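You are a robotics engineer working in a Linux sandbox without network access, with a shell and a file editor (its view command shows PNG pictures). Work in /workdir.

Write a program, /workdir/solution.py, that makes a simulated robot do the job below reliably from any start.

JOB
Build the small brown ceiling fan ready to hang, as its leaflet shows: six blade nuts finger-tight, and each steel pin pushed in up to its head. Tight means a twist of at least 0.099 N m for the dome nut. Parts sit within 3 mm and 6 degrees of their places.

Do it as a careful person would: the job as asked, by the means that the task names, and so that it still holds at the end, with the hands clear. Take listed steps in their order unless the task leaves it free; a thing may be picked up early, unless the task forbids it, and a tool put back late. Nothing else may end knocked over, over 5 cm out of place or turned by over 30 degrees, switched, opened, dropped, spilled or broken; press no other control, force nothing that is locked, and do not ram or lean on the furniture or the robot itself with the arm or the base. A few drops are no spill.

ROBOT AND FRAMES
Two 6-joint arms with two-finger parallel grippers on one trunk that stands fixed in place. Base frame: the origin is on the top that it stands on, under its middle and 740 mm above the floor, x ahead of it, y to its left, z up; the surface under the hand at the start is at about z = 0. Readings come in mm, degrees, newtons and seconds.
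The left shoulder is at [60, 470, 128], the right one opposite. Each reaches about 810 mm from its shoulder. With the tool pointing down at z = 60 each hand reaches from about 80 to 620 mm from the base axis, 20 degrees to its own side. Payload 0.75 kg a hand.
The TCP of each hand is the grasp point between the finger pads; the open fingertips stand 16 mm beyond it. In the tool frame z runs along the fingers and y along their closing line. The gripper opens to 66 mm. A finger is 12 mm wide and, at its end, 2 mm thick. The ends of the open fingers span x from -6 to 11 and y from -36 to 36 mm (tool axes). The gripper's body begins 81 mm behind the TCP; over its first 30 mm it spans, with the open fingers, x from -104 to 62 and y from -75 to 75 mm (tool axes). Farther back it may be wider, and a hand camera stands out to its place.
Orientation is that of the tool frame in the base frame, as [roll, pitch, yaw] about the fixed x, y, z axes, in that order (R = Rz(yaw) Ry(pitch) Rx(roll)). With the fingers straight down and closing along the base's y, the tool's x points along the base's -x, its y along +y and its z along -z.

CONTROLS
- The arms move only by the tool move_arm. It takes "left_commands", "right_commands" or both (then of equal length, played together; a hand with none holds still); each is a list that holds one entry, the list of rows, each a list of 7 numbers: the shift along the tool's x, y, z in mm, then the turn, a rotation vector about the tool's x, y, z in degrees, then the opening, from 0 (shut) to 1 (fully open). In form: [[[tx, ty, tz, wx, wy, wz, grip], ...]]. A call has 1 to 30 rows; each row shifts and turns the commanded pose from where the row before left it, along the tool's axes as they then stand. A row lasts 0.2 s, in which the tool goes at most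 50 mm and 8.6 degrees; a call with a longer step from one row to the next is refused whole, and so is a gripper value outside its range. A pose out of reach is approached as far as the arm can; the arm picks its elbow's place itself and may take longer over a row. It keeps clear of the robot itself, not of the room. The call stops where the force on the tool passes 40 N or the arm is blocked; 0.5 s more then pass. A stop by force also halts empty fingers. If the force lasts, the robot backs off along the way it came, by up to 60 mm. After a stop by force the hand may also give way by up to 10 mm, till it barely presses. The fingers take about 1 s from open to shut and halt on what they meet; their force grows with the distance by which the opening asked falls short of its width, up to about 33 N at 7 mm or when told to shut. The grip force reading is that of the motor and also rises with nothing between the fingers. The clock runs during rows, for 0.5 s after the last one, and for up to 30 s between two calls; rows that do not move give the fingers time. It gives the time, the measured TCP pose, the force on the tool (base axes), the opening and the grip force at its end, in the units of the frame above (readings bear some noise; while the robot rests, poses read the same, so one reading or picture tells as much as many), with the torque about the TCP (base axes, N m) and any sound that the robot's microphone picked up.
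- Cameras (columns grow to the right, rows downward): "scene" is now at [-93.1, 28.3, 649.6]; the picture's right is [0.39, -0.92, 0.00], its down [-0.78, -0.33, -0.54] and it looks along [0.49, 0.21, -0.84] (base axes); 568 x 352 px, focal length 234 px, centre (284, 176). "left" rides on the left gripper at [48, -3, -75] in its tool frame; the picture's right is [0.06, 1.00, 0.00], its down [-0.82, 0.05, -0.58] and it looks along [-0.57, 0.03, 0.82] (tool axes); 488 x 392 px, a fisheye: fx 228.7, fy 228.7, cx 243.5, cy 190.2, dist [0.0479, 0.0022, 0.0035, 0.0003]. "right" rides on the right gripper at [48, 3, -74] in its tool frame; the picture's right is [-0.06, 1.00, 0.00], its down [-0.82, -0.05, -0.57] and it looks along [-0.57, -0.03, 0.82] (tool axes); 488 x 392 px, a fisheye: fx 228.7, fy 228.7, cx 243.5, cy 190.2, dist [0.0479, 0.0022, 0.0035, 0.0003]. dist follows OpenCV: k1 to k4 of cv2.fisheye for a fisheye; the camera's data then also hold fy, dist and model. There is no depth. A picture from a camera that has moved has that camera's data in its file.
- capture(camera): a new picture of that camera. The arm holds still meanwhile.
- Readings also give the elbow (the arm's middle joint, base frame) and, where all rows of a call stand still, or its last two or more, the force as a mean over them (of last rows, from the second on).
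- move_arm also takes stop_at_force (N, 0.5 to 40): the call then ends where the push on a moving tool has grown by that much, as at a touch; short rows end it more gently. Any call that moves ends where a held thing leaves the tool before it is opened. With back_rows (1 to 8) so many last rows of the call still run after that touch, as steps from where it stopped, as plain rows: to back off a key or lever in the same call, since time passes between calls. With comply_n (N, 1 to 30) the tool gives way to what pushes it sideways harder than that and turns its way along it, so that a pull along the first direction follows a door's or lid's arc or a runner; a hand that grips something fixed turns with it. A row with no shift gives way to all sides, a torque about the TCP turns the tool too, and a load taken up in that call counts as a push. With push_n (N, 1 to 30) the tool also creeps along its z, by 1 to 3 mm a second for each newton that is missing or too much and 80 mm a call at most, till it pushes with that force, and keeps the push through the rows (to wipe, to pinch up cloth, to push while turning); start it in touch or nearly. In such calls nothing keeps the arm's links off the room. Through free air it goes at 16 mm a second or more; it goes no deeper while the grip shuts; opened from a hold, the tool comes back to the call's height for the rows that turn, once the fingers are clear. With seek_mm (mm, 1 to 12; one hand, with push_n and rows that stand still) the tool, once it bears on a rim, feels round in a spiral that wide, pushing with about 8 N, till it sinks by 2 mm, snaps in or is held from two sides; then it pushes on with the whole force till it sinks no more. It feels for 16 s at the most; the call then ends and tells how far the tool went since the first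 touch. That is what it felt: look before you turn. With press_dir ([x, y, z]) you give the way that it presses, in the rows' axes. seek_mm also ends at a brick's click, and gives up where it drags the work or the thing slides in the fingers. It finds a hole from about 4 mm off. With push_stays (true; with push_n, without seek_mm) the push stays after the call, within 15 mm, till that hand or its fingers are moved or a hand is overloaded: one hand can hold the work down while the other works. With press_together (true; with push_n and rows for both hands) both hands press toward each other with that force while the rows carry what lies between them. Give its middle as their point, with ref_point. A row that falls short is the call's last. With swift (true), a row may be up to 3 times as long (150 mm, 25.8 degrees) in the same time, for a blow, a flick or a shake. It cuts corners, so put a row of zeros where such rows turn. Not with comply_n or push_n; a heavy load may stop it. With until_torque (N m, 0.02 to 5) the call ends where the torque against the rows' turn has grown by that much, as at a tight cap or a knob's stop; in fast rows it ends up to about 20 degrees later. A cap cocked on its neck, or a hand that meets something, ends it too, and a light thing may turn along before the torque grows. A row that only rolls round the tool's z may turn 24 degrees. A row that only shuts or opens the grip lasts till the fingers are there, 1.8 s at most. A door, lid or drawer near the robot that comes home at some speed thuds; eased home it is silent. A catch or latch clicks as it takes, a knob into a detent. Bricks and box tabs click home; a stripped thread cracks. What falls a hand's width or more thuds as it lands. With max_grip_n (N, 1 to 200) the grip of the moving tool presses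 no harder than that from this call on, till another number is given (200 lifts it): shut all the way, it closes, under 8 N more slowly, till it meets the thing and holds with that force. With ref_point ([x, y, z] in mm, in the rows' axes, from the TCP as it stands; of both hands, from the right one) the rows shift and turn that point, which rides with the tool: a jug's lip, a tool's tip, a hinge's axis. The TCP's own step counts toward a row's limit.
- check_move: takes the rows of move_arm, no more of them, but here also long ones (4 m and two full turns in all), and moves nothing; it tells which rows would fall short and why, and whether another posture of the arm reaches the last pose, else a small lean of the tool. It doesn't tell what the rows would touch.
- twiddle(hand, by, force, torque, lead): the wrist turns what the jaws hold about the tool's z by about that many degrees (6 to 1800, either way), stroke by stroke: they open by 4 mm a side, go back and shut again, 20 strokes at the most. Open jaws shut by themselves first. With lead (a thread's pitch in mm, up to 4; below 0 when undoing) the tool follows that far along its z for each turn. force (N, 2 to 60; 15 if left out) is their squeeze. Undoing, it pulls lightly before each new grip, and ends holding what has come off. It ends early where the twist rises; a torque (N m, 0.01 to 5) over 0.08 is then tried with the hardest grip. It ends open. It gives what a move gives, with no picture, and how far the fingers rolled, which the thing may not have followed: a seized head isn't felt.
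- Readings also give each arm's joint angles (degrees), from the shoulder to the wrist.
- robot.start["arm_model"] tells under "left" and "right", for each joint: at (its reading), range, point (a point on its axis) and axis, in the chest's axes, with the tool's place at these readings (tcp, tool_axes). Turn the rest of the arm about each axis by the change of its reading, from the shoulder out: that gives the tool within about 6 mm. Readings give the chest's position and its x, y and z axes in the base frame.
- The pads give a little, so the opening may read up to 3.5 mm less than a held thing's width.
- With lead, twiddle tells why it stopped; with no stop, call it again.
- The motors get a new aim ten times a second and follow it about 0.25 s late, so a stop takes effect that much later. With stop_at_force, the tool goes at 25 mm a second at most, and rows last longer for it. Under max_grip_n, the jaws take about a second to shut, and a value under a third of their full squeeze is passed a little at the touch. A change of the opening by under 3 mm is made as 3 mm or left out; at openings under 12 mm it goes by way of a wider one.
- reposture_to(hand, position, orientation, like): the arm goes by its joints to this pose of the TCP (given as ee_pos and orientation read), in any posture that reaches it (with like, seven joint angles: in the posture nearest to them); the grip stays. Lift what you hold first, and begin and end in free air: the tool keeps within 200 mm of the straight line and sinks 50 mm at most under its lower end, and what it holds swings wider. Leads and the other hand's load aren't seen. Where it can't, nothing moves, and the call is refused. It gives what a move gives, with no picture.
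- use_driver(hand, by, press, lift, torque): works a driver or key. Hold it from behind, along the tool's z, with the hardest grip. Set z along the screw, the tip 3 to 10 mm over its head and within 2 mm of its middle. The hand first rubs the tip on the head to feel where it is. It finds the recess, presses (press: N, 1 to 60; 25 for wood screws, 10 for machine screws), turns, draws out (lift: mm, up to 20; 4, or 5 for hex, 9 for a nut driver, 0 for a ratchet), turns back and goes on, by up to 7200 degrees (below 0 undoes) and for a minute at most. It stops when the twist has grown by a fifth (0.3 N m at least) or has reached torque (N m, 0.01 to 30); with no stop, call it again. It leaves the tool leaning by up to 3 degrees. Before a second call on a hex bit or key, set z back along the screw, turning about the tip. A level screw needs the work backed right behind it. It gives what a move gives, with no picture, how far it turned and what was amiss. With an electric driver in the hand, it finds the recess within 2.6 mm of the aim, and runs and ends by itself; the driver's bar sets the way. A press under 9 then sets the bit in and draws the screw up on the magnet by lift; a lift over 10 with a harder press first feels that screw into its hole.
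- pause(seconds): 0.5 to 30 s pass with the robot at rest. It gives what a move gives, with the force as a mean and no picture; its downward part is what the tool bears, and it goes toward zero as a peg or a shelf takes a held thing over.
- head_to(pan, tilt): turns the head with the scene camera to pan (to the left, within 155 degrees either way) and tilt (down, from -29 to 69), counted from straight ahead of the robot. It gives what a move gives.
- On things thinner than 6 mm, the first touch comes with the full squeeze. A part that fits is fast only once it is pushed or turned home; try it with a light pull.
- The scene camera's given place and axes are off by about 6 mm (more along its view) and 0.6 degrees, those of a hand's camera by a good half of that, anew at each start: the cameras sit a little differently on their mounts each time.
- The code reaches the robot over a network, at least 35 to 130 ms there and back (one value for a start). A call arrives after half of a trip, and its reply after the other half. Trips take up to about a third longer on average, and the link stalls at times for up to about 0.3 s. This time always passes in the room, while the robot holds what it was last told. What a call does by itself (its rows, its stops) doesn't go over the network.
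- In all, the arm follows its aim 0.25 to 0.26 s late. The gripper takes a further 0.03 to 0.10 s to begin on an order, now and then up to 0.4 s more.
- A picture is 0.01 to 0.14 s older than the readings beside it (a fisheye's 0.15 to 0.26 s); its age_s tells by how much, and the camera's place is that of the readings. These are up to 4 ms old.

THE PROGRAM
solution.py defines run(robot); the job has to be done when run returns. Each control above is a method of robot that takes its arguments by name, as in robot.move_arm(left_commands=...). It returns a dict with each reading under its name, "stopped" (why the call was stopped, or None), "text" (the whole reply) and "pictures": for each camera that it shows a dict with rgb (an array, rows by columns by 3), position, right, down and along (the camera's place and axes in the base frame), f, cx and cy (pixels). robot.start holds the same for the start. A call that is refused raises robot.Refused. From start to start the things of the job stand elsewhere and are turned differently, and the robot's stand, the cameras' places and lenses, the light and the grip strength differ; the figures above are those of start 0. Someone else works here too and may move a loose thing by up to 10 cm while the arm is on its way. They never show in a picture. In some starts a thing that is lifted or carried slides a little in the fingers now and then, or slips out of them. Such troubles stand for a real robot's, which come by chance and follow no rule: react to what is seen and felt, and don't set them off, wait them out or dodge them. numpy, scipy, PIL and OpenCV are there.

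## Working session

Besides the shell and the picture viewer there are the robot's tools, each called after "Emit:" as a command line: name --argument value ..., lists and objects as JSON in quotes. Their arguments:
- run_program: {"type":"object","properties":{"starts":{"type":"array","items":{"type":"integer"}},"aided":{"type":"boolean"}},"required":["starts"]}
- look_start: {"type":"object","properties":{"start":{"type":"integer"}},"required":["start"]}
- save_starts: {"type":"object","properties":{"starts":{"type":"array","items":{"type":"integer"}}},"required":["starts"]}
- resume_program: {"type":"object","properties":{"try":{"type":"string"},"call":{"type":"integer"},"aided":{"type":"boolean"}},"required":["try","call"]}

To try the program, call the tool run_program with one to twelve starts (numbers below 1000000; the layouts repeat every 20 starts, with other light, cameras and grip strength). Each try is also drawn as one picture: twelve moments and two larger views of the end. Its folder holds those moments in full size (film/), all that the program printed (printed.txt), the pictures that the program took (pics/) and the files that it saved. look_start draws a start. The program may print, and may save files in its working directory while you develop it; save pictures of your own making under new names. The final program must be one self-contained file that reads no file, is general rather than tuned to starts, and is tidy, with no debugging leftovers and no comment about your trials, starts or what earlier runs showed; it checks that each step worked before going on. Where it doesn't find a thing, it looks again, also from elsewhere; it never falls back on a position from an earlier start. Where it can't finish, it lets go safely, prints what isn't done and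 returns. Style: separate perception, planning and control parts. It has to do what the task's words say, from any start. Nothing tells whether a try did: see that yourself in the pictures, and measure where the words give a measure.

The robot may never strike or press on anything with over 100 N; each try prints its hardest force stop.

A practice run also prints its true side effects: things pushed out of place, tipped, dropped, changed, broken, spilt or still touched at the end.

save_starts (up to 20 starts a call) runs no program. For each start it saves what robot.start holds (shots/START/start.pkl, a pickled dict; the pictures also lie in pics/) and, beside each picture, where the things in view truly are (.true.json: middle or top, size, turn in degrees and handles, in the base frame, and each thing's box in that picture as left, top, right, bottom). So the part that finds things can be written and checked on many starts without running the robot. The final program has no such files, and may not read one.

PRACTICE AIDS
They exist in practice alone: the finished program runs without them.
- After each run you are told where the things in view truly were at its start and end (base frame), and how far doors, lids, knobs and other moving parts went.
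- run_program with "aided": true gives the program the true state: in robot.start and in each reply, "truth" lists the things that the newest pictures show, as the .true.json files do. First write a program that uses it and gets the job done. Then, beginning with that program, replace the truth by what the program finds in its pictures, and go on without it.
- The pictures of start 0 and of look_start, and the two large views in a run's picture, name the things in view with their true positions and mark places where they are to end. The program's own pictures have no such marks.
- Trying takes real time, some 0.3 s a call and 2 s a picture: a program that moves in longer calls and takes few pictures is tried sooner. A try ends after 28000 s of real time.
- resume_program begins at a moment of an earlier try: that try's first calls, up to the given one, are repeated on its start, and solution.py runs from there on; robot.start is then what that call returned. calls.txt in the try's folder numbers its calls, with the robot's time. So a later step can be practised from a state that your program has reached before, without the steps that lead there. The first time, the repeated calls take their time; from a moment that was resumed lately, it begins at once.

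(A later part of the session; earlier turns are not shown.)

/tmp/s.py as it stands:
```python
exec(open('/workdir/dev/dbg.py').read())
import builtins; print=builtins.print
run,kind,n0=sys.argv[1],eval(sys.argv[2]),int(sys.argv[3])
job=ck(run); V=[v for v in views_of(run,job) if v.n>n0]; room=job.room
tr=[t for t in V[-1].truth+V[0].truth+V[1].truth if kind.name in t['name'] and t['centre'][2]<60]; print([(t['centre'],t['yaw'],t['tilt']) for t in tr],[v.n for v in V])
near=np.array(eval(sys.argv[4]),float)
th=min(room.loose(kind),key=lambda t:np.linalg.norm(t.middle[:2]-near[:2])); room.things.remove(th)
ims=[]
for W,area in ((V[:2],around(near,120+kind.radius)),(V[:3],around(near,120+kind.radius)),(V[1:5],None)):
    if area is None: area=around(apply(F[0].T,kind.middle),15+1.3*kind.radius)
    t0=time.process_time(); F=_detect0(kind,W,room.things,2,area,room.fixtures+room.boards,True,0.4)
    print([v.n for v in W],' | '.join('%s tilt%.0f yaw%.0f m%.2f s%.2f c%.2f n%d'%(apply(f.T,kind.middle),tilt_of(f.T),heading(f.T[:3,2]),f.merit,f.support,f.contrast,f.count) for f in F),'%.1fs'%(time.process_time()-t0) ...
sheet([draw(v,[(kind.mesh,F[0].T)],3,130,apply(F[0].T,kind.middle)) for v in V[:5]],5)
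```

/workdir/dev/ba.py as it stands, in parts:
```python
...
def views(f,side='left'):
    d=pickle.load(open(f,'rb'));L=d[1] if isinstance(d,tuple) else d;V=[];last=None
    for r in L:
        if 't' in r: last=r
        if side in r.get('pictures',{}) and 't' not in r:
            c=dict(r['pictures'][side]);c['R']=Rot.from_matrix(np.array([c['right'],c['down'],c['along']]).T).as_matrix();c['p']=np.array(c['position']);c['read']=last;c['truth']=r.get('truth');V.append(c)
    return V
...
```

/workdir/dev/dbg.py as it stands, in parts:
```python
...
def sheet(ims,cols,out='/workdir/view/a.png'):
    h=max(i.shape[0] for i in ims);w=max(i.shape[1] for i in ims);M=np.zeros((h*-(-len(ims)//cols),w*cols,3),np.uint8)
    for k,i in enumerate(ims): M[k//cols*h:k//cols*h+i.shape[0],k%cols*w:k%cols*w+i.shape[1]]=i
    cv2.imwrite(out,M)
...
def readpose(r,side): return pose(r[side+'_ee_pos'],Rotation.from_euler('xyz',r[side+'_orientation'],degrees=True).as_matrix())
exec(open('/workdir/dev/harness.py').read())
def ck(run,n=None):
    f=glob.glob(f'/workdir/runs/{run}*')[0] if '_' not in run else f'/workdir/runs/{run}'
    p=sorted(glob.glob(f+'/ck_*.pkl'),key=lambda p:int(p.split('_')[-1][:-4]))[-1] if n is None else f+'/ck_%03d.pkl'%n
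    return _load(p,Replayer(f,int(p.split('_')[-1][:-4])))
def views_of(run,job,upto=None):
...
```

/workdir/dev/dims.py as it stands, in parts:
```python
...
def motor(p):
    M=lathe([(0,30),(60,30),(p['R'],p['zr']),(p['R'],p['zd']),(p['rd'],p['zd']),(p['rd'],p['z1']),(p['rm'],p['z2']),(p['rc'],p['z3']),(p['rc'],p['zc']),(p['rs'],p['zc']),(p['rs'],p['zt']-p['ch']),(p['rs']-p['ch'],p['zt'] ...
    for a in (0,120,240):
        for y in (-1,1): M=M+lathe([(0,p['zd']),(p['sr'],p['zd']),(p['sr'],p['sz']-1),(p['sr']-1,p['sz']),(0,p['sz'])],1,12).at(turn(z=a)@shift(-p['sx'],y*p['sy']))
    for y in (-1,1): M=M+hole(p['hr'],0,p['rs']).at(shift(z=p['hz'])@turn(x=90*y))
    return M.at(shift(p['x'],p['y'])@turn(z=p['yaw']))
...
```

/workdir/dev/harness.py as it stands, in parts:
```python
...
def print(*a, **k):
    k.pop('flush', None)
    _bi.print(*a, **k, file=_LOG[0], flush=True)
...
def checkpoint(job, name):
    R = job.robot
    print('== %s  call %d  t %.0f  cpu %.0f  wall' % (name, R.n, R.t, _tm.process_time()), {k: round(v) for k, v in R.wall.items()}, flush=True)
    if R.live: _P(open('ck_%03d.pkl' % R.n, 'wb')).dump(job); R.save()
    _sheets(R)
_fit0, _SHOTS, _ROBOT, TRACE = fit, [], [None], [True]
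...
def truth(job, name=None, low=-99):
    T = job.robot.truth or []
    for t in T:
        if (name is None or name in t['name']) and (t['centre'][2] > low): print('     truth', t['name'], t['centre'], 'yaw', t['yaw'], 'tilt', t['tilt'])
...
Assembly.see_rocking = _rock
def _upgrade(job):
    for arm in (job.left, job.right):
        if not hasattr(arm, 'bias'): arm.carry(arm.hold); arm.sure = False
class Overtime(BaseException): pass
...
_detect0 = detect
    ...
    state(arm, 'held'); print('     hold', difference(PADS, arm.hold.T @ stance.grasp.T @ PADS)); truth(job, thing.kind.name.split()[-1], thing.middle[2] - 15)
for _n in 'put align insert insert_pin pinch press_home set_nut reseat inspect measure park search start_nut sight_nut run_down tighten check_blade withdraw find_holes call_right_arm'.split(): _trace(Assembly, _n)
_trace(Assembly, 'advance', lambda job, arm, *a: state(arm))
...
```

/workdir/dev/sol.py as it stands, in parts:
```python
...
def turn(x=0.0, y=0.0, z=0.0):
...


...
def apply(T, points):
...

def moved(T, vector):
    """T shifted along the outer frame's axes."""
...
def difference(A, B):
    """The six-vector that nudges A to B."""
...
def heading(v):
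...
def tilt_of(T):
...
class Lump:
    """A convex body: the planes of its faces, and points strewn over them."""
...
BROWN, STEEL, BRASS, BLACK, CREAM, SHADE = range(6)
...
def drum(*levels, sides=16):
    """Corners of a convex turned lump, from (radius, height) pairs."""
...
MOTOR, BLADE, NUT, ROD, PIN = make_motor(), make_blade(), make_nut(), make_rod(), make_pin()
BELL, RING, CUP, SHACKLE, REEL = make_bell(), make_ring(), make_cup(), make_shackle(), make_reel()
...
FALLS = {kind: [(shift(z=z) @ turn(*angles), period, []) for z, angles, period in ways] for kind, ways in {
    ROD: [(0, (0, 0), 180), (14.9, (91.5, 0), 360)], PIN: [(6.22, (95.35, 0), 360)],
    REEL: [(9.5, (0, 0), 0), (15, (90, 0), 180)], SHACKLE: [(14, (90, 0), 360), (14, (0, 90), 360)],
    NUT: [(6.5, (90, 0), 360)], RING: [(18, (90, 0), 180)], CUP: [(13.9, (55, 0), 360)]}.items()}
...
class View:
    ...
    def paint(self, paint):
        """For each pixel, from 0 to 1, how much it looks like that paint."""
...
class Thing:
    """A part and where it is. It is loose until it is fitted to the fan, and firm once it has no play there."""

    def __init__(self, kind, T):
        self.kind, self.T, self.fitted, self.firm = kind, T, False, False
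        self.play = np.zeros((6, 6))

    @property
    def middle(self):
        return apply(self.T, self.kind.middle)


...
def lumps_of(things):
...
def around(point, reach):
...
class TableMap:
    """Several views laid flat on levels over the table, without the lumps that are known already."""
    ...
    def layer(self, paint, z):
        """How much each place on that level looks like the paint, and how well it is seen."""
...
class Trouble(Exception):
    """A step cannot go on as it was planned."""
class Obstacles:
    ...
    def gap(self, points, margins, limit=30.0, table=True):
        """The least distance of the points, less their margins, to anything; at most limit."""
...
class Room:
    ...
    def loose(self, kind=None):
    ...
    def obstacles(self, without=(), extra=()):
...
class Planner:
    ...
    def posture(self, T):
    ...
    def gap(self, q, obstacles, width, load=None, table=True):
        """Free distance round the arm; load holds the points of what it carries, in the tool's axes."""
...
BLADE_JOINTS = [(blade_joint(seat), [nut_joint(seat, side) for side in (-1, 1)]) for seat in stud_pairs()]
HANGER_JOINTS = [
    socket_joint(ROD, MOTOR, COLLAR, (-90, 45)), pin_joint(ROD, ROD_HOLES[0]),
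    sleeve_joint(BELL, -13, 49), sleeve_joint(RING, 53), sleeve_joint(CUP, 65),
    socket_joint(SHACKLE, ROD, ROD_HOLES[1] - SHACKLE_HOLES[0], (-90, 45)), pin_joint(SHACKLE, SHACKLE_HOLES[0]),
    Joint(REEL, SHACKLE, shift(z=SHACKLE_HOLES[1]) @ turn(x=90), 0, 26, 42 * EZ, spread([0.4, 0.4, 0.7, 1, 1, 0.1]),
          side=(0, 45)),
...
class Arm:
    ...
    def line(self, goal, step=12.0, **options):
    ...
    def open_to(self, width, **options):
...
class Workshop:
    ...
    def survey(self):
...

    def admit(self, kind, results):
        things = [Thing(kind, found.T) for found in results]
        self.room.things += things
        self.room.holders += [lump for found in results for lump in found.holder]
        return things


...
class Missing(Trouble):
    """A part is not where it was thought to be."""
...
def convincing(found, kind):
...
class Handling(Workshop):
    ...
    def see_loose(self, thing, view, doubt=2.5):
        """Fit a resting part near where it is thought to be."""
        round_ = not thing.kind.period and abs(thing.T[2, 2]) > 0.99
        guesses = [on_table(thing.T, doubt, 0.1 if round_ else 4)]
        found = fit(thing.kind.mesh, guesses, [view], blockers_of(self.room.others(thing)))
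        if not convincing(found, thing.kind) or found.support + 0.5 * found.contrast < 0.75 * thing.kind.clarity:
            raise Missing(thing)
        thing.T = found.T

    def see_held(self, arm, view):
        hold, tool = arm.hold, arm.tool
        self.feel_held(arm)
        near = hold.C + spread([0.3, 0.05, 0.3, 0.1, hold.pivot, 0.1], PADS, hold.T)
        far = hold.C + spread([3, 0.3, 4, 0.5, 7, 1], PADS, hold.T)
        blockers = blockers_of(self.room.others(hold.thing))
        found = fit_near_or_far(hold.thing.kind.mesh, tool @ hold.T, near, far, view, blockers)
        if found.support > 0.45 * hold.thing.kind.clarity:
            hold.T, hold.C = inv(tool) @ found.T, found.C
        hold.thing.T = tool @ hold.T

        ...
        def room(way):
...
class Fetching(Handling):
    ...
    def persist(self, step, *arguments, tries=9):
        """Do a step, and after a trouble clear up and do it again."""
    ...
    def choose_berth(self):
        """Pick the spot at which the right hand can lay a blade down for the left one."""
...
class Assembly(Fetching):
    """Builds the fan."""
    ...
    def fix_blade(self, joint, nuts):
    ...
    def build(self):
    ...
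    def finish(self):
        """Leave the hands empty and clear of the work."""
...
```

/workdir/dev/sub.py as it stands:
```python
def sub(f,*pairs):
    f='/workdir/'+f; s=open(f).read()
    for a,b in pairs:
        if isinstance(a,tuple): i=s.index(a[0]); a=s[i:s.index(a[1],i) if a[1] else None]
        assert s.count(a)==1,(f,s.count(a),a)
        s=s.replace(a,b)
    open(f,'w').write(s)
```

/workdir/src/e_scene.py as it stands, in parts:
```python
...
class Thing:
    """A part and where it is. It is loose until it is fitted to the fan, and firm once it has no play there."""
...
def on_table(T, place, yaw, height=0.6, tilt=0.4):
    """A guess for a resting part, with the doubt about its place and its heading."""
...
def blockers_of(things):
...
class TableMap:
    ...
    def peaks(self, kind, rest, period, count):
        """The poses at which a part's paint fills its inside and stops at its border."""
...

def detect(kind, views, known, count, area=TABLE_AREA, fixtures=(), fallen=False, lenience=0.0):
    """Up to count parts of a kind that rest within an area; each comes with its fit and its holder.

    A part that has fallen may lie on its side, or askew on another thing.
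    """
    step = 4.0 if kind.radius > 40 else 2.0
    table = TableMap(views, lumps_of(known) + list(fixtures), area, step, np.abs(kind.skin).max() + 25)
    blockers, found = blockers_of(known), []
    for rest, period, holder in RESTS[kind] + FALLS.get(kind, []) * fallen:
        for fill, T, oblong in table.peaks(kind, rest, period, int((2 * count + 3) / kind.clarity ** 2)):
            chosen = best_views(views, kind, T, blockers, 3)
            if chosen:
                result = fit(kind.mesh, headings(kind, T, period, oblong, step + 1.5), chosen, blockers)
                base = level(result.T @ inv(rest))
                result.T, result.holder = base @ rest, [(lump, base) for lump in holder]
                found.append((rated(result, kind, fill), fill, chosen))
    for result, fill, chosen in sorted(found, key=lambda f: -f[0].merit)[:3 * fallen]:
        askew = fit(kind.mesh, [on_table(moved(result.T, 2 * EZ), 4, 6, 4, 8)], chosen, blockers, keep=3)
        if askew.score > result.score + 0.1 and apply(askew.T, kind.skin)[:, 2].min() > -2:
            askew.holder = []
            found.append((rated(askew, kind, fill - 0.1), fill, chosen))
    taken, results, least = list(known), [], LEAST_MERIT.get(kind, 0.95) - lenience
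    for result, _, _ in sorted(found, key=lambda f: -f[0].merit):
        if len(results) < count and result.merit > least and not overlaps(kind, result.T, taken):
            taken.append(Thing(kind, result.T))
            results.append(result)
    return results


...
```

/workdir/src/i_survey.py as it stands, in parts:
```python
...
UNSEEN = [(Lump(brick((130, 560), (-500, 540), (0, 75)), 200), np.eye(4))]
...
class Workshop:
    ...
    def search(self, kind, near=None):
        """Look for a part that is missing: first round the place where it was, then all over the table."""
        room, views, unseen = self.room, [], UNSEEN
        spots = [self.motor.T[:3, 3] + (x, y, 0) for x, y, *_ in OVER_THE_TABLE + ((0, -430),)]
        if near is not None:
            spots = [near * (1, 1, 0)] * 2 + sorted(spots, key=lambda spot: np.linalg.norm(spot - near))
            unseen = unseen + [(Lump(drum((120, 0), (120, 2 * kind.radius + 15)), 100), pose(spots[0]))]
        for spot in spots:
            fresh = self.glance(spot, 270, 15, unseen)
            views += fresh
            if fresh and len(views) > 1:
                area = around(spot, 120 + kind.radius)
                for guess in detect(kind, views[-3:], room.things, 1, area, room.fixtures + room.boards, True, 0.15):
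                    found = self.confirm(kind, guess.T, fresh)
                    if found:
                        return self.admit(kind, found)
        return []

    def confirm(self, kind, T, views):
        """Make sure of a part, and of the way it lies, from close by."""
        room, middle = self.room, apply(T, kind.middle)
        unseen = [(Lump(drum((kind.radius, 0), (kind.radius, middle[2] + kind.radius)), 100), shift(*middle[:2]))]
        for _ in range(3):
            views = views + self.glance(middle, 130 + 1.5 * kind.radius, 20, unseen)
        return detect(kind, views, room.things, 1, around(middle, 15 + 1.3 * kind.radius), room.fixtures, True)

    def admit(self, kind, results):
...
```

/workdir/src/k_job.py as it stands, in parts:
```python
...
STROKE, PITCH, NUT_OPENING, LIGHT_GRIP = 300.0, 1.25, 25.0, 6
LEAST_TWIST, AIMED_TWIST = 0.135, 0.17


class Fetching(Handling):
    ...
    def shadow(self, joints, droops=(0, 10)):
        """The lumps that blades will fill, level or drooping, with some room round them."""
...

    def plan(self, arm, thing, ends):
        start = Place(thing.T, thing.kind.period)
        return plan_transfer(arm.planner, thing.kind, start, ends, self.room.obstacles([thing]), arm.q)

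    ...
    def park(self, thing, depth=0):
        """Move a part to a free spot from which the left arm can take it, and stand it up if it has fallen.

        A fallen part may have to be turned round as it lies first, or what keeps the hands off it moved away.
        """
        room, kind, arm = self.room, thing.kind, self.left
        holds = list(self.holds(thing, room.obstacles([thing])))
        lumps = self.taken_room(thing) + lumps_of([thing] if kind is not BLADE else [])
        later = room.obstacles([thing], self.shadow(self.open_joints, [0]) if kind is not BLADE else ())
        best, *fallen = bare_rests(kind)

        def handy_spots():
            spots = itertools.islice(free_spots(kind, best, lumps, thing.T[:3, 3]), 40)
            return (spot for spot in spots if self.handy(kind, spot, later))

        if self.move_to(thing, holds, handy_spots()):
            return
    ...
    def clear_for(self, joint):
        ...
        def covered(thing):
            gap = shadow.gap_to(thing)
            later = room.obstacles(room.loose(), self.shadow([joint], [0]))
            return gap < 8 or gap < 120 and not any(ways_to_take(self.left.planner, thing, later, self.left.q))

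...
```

View /workdir/view/a.png

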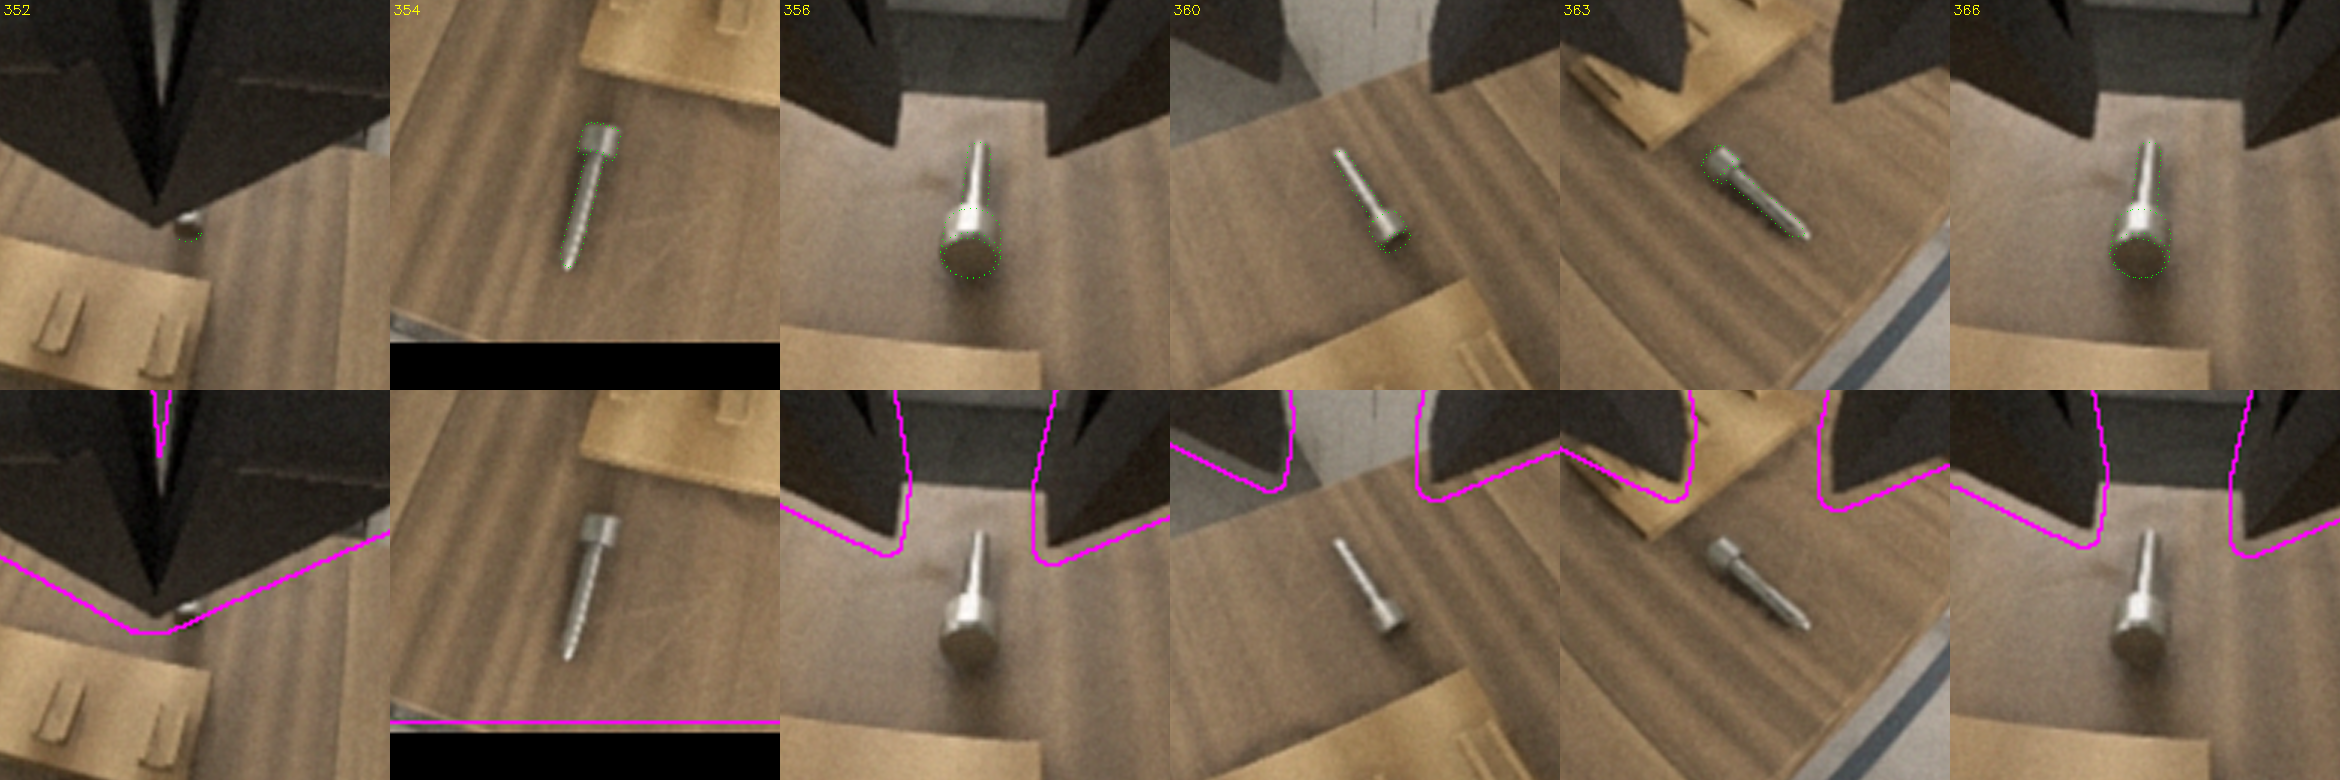

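```bash
cd /workdir && python - <<'EOF'
exec(open('dev/sub.py').read())
sub('src/e_scene.py',("        for fill, T, oblong in table.peaks(kind, rest, period, int((2 * count + 3) / kind.clarity ** 2)):","        for fill, T, oblong in table.peaks(kind, rest, period, candidates):"),
("    blockers, found = blockers_of(known), []\n","    blockers, found, candidates = blockers_of(known), [], int((2 * count + 3) / kind.clarity ** 2) + 10 * fallen\n"))
EOF
export OPENBLAS_NUM_THREADS=1; python /tmp/s.py 029_start29 PIN 344 '(518,407,0)'; (python dev/t_dry.py q 029_start21 029_start26 6 17 > /tmp/d1.txt 2>&1 &); python dev/t_dry.py q 1 15 0 12; sleep 10; cat /tmp/d1.txt
```

```text
[([516.0, 486.0, 5.0], -155.0, 84), ([516.0, 486.0, 5.0], -155.0, 84), ([516.0, 486.0, 5.0], -155.0, 84)] [352, 354, 356, 360, 363, 366]
[352, 354] [515.93 483.31  14.3 ] tilt90 yaw91 m1.84 s0.87 c0.98 n79 | [516.8  480.56   4.89] tilt95 yaw91 m1.81 s0.89 c0.96 n77 2.6s
[352, 354, 356] [395.82 536.21  14.3 ] tilt90 yaw134 m1.25 s0.57 c0.51 n25 | [553.68 558.2    6.05] tilt89 yaw91 m1.23 s0.74 c0.57 n20 3.8s
[354, 356, 360, 363]  1.3s
024_start1 OK berth [130. -80.] 0 cpu 64 parks ['r:nut(', 'r:blad', 'l:reel', 'l:nut(', 'r:blad', 'l:nut(']
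025_start15 OK berth [150.   0.] -25 cpu 88 parks ['l:bell', 'l:nut(', 'r:blad', 'l:reel', 'l:shac', 'r:blad', 'l:shac', 'l:nut(', 'l:nut(', 'l:trim']
024_start0 OK berth [140. -80.] 0 cpu 53 parks ['r:nut(', 'r:blad', 'l:reel', 'l:nut(', 'r:blad', 'l:nut(']
025_start12 OK berth [150.   0.] -25 cpu 55 parks ['r:blad', 'l:nut(', 'l:reel', 'r:blad', 'l:nut(', 'l:nut(', 'l:trim']
029_start21 FAIL no way to fetch the nut berth [150.   0.] -25 cpu 51 parks ['r:nut(', 'l:nut(', 'l:nut(', 'l:nut(', 'l:nut(', 'l:nut(']
029_start26 OK berth [140. -80.] 0 cpu 63 parks ['l:bell', 'r:nut(', 'l:nut(', 'r:blad', 'l:reel', 'r:blad', 'l:nut(', 'l:trim', 'r:shac']
024_start6 OK berth [150.  10.] -25 cpu 42 parks ['l:bell', 'r:nut(', 'r:nut(', 'r:blad', 'l:reel', 'r:blad', 'l:trim']
025_start17 FAIL no way to move the shackle aside berth [150.   0.] -25 cpu 48 parks ['r:nut(', 'r:nut(', 'l:trim', 'l:reel', 'l:nut(', 'l:shac', 'r:blad']
Traceback (most recent call last):
  File "/tmp/s.py", line 13, in <module>
    sheet([draw(v,[(kind.mesh,F[0].T)],3,130,apply(F[0].T,kind.middle)) for v in V[:5]],5)
                              ~^^^
IndexError: list index out of range
```

```bash
cd /workdir && export OPENBLAS_NUM_THREADS=1; (python dev/t_dry.py v 029_start21 > /tmp/d1.txt 2>&1 &); python dev/t_dry.py v 17; sleep 5; cat /tmp/d1.txt
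```

```text
025_start17 FAIL no way to move the shackle aside berth [150.   0.] -25 cpu 52 parks ['r:nut(', 'r:nut(', 'l:trim', 'l:reel', 'l:nut(', 'l:shac', 'r:blad']
    r:nut(411,74)l49/h89 c1.4 ->put(160,260) r:nut(410,111)l54/h105 c4.5 ->put(480,80) l:blad(343,-1)l0/h1 c0.7 ->l0/h179 q[-65   5 111   1  63 116]
    l:nut(426,254)l0/h-153 c0.2 ; l:nut(452,194)l0/h-163 c0.2 ; l:blad(361,-115)l29/h-2 c5.1 ->l29/h-60 q[-51  20  94  -7  35  16]
    l:nut(480,139)l0/h-145 c0.3 ; l:nut(480,80)l0/h-165 c1.1 ; l:trim(361,242)l24/h-104 c0.7 ->put(150,330) l:reel(424,333)l43/h90 c3.1 ->put(150,-100) l:nut(496,283)l19/h51 c0.8 ->put(310,400) l:shac(393,379)l24/h23 c0.5 ->put(470,100) r:blad(503,-224)l0/h0 c0.3 ->put(249,-46) l:blad(249,-46)l0/h-25 c0.4 ->l0/h59 q[-33  12 101   1  65 -92]
    l:nut(160,260)l0/h15 c1.0 ; l:nut(310,400)l0/h105 c0.6 ; l:rod(379,488)l11/h89 c0.2 ->l12/h-90 q[-46   7  70  -7  92  44]
    see 0 l45/h-99 d180
    l:pin(434,409)l36/h-91 c1.8 ->l38/h-79 q[-30   6 109 -42  64  75]
    pinch (180, -45) l:bell(249,311)l59/h-135 c0.3 ->l59/h-90 q[-28  -1 124 -74  51 111]
    l:trim(150,330)l43/h-165 c1.7 ->l44/h-105 q[-31   3 106 -46  65  94]
    l:cup (234,474)l55/h-105 c0.9 ->l55/h-105 q[-26   8  95 -56  72  96]
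   
029_start21 FAIL no way to fetch the nut berth [150.   0.] -25 cpu 49 parks ['r:nut(', 'l:nut(', 'l:nut(', 'l:nut(', 'l:nut(', 'l:nut(']
    r:nut(405,85)l49/h104 c2.4 ->put(190,260) l:blad(358,-19)l0/h0 c0.7 ->l0/h178 q[-65   6 110   3  66 115]
    l:nut(463,266)l0/h-155 c0.2 ->put(340,360) l:nut(480,230)l0/h-172 c0.2 ->put(290,300) l:nut(418,191)l34/h-144 c1.5 ->put(270,380) l:nut(435,157)l29/h-150 c1.3 ->put(210,330) l:nut(340,360)l0/h-149 c0.1 ->put(310,440)
```

```bash
cd /workdir && export OPENBLAS_NUM_THREADS=1; cat > /tmp/s3.py <<'EOF'
exec(open('/workdir/dev/dbg.py').read())
import builtins; print=builtins.print
run='029_start29'; job=ck(run); V=[v for v in views_of(run,job) if v.n>344]; room=job.room; kind=PIN
room.things.remove(room.loose(PIN)[0])
ims=[]
for W in (V[:2],V[:3],V[1:5]):
    table=TableMap(W,lumps_of(room.things)+room.fixtures+room.boards,around((518,407),144),2.0,63)
    rest,period,_=FALLS[PIN][0]
    print([(round(float(s),2),*apply(T,PIN.middle).round()[:2].astype(int).tolist()) for s,T,_ in table.peaks(PIN,rest,period,25)])
    ims.append(cv2.resize(np.uint8(np.clip(np.dstack([table.layer(STEEL,4.0)[0]]*2+[table.layer(STEEL,4.0)[1]*.3]),0,1)*255),None,fx=3,fy=3))
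ims+=[np.uint8(np.dstack([v.paint(STEEL)]*3)*255) for v in V[1:4]]
sheet(ims,3)
EOF
python /tmp/s3.py
```

```text
[(0.95, 516, 479), (0.92, 516, 479), (0.76, 614, 551), (0.69, 584, 553), (0.58, 566, 553), (0.57, 544, 535), (0.33, 513, 457), (0.3, 526, 469), (0.28, 528, 463), (0.2, 518, 509), (0.16, 502, 510), (0.14, 504, 497), (0.12, 552, 481), (0.12, 551, 469), (0.12, 562, 465), (0.11, 551, 461), (0.1, 566, 471), (0.1, 560, 475), (0.09, 490, 449), (0.08, 524, 327), (0.07, 544, 399), (0.07, 533, 353), (0.06, 530, 335), (0.06, 580, 459)]
[(1.0, 374, 547), (1.0, 382, 547), (0.94, 512, 531), (0.89, 516, 531), (0.83, 610, 545), (0.59, 576, 553), (0.58, 572, 553), (0.52, 516, 481), (0.51, 516, 483), (0.36, 502, 474), (0.3, 508, 465), (0.26, 546, 481), (0.26, 494, 452), (0.25, 544, 471), (0.2, 470, 477), (0.19, 467, 503), (0.17, 470, 485), (0.17, 475, 481), (0.16, 562, 483), (0.16, 448, 515), (0.15, 468, 491), (0.13, 544, 483), (0.13, 551, 477), (0.08, 524, 327), (0.07, 542, 415)]
[(0.7, 516, 481), (0.7, 516, 483), (0.63, 612, 545), (0.38, 601, 551), (0.28, 508, 472), (0.27, 508, 463), (0.26, 520, 553), (0.26, 510, 515), (0.19, 372, 535), (0.19, 479, 551), (0.19, 498, 553), (0.18, 540, 553), (0.18, 488, 553), (0.14, 580, 546), (0.13, 544, 479), (0.12, 604, 507), (0.11, 470, 477), (0.1, 475, 481), (0.1, 470, 485), (0.09, 562, 483), (0.05, 562, 495)]
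```

View /workdir/view/a.png

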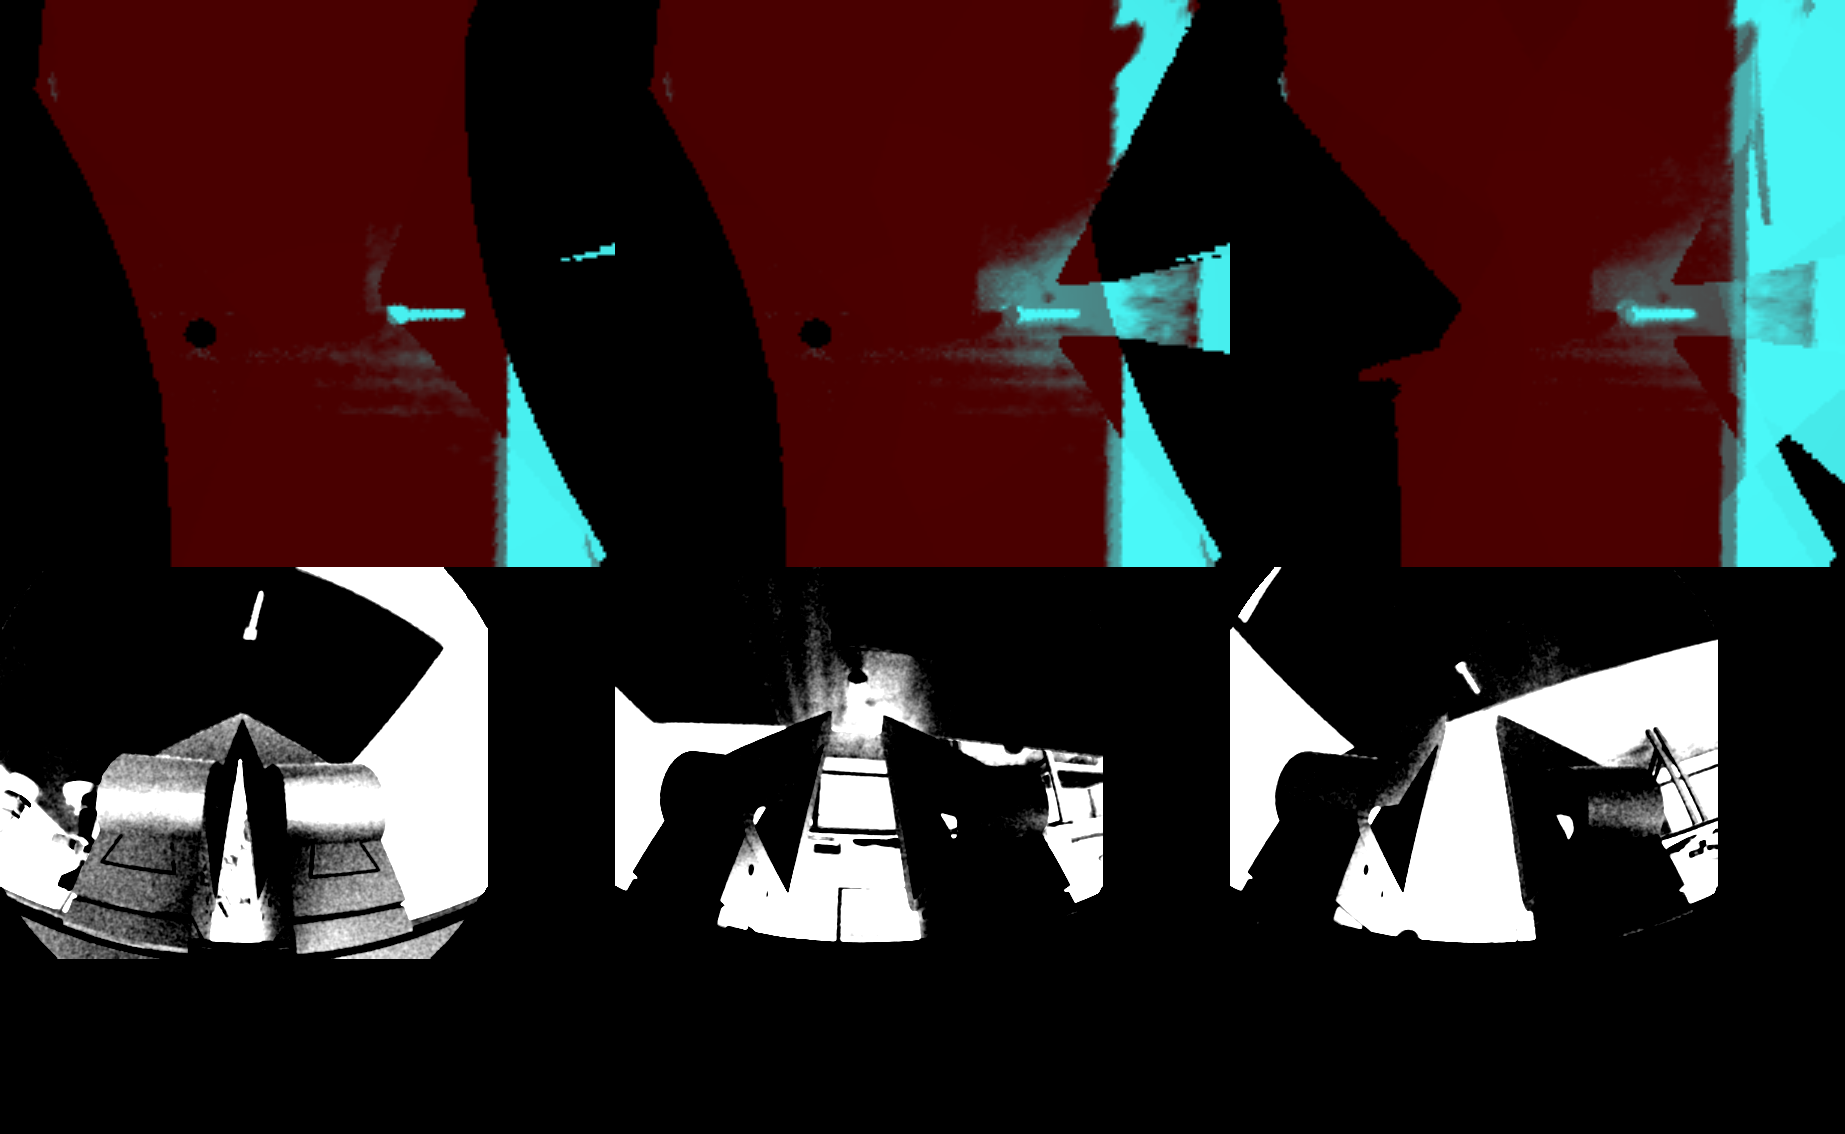

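```bash
cd /workdir && python - <<'EOF'
exec(open('dev/sub.py').read())
sub('src/e_scene.py',("fixtures=(), fallen=False, lenience=0.0):","fixtures=(), fallen=False):"),
("LEAST_MERIT.get(kind, 0.95) - lenience","LEAST_MERIT.get(kind, 0.95) - 0.2 * fallen * kind.clarity ** 4"))
sub('src/e_scene.py',("LEAST_MERIT.get(kind, 0.95) - 0.2 * fallen * kind.clarity ** 4","LEAST_MERIT.get(kind, 0.95) * (0.85 if fallen else 1)"))
sub('src/i_survey.py',
("        room, views, unseen = self.room, [], UNSEEN\n","        room, views, phantoms, unseen = self.room, [], [], UNSEEN\n"),
(("                for guess in detect(","        return []\n\n    def confirm"),"""                for guess in detect(kind, views[-3:], room.things + phantoms, 2, area, room.fixtures + room.boards, True):
                    found = self.confirm(kind, guess.T, fresh)
                    if found:
                        return self.admit(kind, found)
                    phantoms.append(Thing(kind, guess.T))
"""),
("        return detect(kind, views, room.things, 1, around(middle, 15 + 1.3 * kind.radius), room.fixtures, True)\n",
"""        found = detect(kind, views, room.things, 1, around(middle, 15 + 1.3 * kind.radius), room.fixtures, True)
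        return [f for f in found if f.count > 80 and f.support > 0.6 * kind.clarity]
"""))
sub('src/k_job.py',
("    def plan(self, arm","""    def outlook(self, kind, joints):
        \"\"\"What may stand in the hand's way by the time a part is wanted: some blades, and the parts on the rod.\"\"\"
        mast = [(lump, self.motor.T) for lump in MAST if kind not in (BLADE, NUT, ROD)]
        return mast + (self.shadow(joints, [0]) if kind is not BLADE else [])

    def plan(self, arm"""),
("room.obstacles([thing], self.shadow(self.open_joints, [0]) if kind is not BLADE else ())","room.obstacles([thing], self.outlook(kind, self.open_joints))"),
("later = room.obstacles(room.loose(), self.shadow([joint], [0]))","later = room.obstacles(room.loose(), self.outlook(thing.kind, [joint]))"),
("LEAST_TWIST, AIMED_TWIST = 0.135, 0.17\n","LEAST_TWIST, AIMED_TWIST = 0.135, 0.17\nMAST = [Lump(drum((46, 95), (46, 230)), 100), Lump(drum((20, 230), (20, 335)), 100)]\n"))
EOF
export OPENBLAS_NUM_THREADS=1; cat >> /tmp/s2.py <<'EOF'
for W in (V[1:5],V[1:3]+V[5:],V[3:5]+V[1:2]):
    G=_detect0(PIN,W,room.things,2,around((516,481),46),room.fixtures,True)
    print([v.n for v in W],' | '.join('%s tilt%.0f yaw%.0f m%.2f s%.2f c%.2f n%d'%(apply(f.T,kind.middle),tilt_of(f.T),heading(f.T[:3,2]),f.merit,f.support,f.contrast,f.count) for f in G))
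for v in (V[2],V[5]):
    f=_fit0(PIN.mesh,[on_table(G[0].T,2.5,4)],[v]); print(f.support,f.contrast,f.count,difference(G[0].T,f.T))
EOF
(python dev/t_dry.py q 17 2 3 5 7 8 9 10 > /tmp/d1.txt 2>&1 &); python /tmp/s2.py | tail -5;  python dev/t_dry.py q 11 13 14 16 18 19 4; sleep 20; cat /tmp/d1.txt
```

```text
025_start11 OK berth [150.   0.] -25 cpu 45 parks ['r:blad', 'l:nut(', 'l:nut(', 'l:reel', 'r:blad', 'l:nut(', 'l:nut(']
025_start13 OK berth [140. -80.] 0 cpu 78 parks ['r:nut(', 'r:blad', 'l:trim', 'l:reel', 'l:nut(', 'l:nut(', 'r:blad']
025_start14 OK berth [150.   0.] -25 cpu 54 parks ['r:nut(', 'r:blad', 'l:reel', 'r:blad', 'l:nut(', 'l:nut(']
025_start16 OK berth [130. -80.] 0 cpu 58 parks ['r:nut(', 'r:blad', 'l:nut(', 'l:reel', 'r:blad', 'l:nut(', 'l:nut(']
025_start18 OK berth [150.   0.] -25 cpu 41 parks ['l:nut(', 'l:reel', 'r:blad', 'l:nut(', 'l:nut(']
025_start19 OK berth [150.   0.] -25 cpu 41 parks ['r:blad', 'l:reel', 'r:blad', 'l:nut(', 'l:nut(']
025_start4 OK berth [140. -80.] 0 cpu 47 parks ['l:bell', 'l:nut(', 'l:trim', 'l:reel', 'r:blad', 'l:nut(']
Traceback (most recent call last):
  File "/tmp/s2.py", line 5, in <module>
    F=_detect0(PIN,V[:2],room.things,2,around((518,407),144),room.fixtures+room.boards,True,0.4)
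TypeError: detect() takes from 4 to 7 positional arguments but 8 were given
```

```bash
cd /workdir && export OPENBLAS_NUM_THREADS=1; sed -i 's/True,0.4)/True)/' /tmp/s2.py /tmp/s.py; python /tmp/s2.py | tail -5; sleep 30; cat /tmp/d1.txt
```

```text
[354, 356, 360, 363] [516.53 481.03   4.89] tilt95 yaw89 m1.31 s0.69 c0.55 n244 | [516.38 483.32  14.3 ] tilt90 yaw92 m1.07 s0.56 c0.50 n250
[354, 356, 366] 
[360, 363, 354] [516.58 480.96   4.89] tilt95 yaw90 m1.71 s0.81 c0.84 n206 | [516.21 482.14  14.3 ] tilt90 yaw91 m1.66 s0.85 c0.85 n207
0.4691393974874233 -0.13429567217826843 102 [ 0.18  0.65 -1.59  0.22  3.24 -0.29]
0.5886440884124308 -0.030975423753261566 98 [-0.82  0.32 -0.03 -0.05 -6.61  0.59]
025_start17 OK berth [150.   0.] -25 cpu 58 parks ['r:nut(', 'r:nut(', 'l:trim', 'l:reel', 'l:nut(', 'l:shac', 'r:blad']
024_start2 OK berth [150.   0.] -25 cpu 39 parks ['r:blad', 'l:reel', 'l:shac', 'l:nut(', 'r:blad', 'l:nut(', 'l:trim']
024_start3 OK berth [150.   0.] -25 cpu 55 parks ['r:blad', 'l:nut(', 'l:nut(', 'l:trim', 'l:reel', 'r:blad', 'l:nut(', 'l:nut(']
024_start5 OK berth [140. -80.] 0 cpu 36 parks ['r:blad', 'l:reel', 'r:blad', 'l:nut(', 'l:nut(']
024_start7 OK berth [140.   0.] -25 cpu 70 parks ['l:nut(', 'l:nut(', 'l:trim', 'l:reel', 'r:blad', 'l:nut(', 'l:nut(']
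024_start8 OK berth [150.   0.] -25 cpu 51 parks ['r:nut(', 'l:reel', 'r:blad', 'l:nut(', 'l:nut(']
024_start9 OK berth [150.  10.] -25 cpu 69 parks ['r:blad', 'l:nut(', 'l:nut(', 'l:trim', 'l:reel', 'l:shac', 'r:blad', 'l:nut(', 'l:nut(']
025_start10 OK berth [150.   0.] -25 cpu 52 parks ['r:blad', 'l:reel', 'l:nut(', 'r:blad', 'l:nut(']
```

```bash
cd /workdir && python - <<'EOF'
exec(open('dev/sub.py').read())
sub('src/e_scene.py',
(("    \"\"\"A part and where it is.","        self.play = np"),'''    """A part and where it is. It is loose until it is fitted to the fan, and firm once it has no play there.

    It is confirmed while its place is fresh from several close views.
    """

    def __init__(self, kind, T, confirmed=False):
        self.kind, self.T, self.confirmed, self.fitted, self.firm = kind, T, confirmed, False, False
'''))
sub('src/i_survey.py',("return self.admit(kind, found)","return self.admit(kind, found, near is not None)"),
("    def admit(self, kind, results):\n        things = [Thing(kind, found.T) for","    def admit(self, kind, results, confirmed=False):\n        things = [Thing(kind, found.T, confirmed) for"))
sub('src/j_handling.py',
(("        if not convincing(found, thing.kind) or found.support + 0.5","    def see_held"),"""        if convincing(found, thing.kind) and found.support + 0.5 * found.contrast > 0.75 * thing.kind.clarity:
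            thing.T = found.T
        elif not thing.confirmed:
            raise Missing(thing)
        thing.confirmed = False

"""))
sub('dev/harness.py',("run_down tighten","run_down tighten turn_in confirm check_pins true_heading"),
("def _upgrade(job):\n","def _upgrade(job):\n    for t in job.room.things: t.confirmed = getattr(t, 'confirmed', False)\n"))
EOF
cat > dev/x_full.py <<'EOF'

LIMIT = 3300
DROPS = {}
def _inject(job, drops):
    take0 = Assembly.take
    def take(self, arm, thing, stance):
        take0(self, arm, thing, stance)
        if not thing.fitted and thing.kind in drops and stance.grasp.mounts:
            drops.remove(thing.kind)
            tilt = {NUT: 35, SHACKLE: 35, CUP: 35, REEL: 0, PIN: 0, ROD: 0}.get(thing.kind, 0)
            for t in (tilt, -tilt, 0):
                goal = moved(arm.tool @ turn(y=t), (-22 * (thing.kind is ROD), 0, 12 * (t != 0)))
                q = arm.planner.posture(goal)
                if q is not None and arm.planner.gap(q, self.room.obstacles([thing]), arm.width, arm.hold.skin) > 0: break
            arm.line(goal, touching=True); arm.open_to(arm.width + 14); self.robot.pause(seconds=1.5)
            print('DROPPED', thing.kind.name); raise Trouble('dropped on purpose')
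    Assembly.take = take
def experiment(R, job):
    n = int(_os.getcwd().split('start')[-1])
    job = Assembly(R)
    if n not in DROPS:
        survey0 = Assembly.choose_berth
        Assembly.choose_berth = lambda s: (survey0(s), checkpoint(s, 'surveyed'))
        job.build()
    else:
        job.survey(); job.choose_berth(); checkpoint(job, 'surveyed')
        drops = list(DROPS[n]); _inject(job, drops)
        if NUT in drops:
            for joint, nuts in BLADE_JOINTS[:2]: job.fix_blade(joint, nuts)
        else:
            job.open_joints = []
            for joint in HANGER_JOINTS: job.persist(job.mount, joint, tries=5)
            job.persist(job.check_pins, HANGER_JOINTS[-3], HANGER_JOINTS[-1], tries=3)
    job.finish(); print('FINISHED'); truth(job, None, 60)
EOF
cat > /tmp/x.py <<'EOF'
DROPS = {35: [NUT] * 4 + [BLADE], 36: [PIN, BELL, RING, CUP, SHACKLE, REEL], 37: [ROD, PIN, PIN, CUP, SHACKLE, REEL]}
EOF
tools/build.sh dev/harness.py dev/x_full.py /tmp/x.py && python -c "import ast;ast.parse(open('solution.py').read())" && python -m pyflakes dev/sol.py 2>&1 | head; tail -qn1 runs/029_start2*/log.txt
```

```text
python3.13: No module named pyflakes
maxrss 288 calls 309 t 596.3 cpu 46 {'reposture_to': 4, 'move_arm': 533, 'capture': 95}
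maxrss 299 calls 742 t 1053.8 cpu 44 {'reposture_to': 1, 'move_arm': 1385, 'capture': 247}
maxrss 287 calls 525 t 814.1 cpu 37 {'reposture_to': 2, 'move_arm': 869, 'capture': 156}
maxrss 282 calls 301 t 480.4 cpu 33 {'reposture_to': 4, 'move_arm': 427, 'capture': 108}
maxrss 284 calls 82 t 156.9 cpu 148 {'reposture_to': 2, 'move_arm': 107, 'capture': 51}
maxrss 304 calls 588 t 845.6 cpu 39 {'reposture_to': 1, 'move_arm': 911, 'capture': 159}
maxrss 300 calls 384 t 666.3 cpu 39 {'reposture_to': 5, 'move_arm': 614, 'capture': 117}
maxrss 286 calls 366 t 563.4 cpu 33 {'reposture_to': 2, 'move_arm': 575, 'capture': 142}
```

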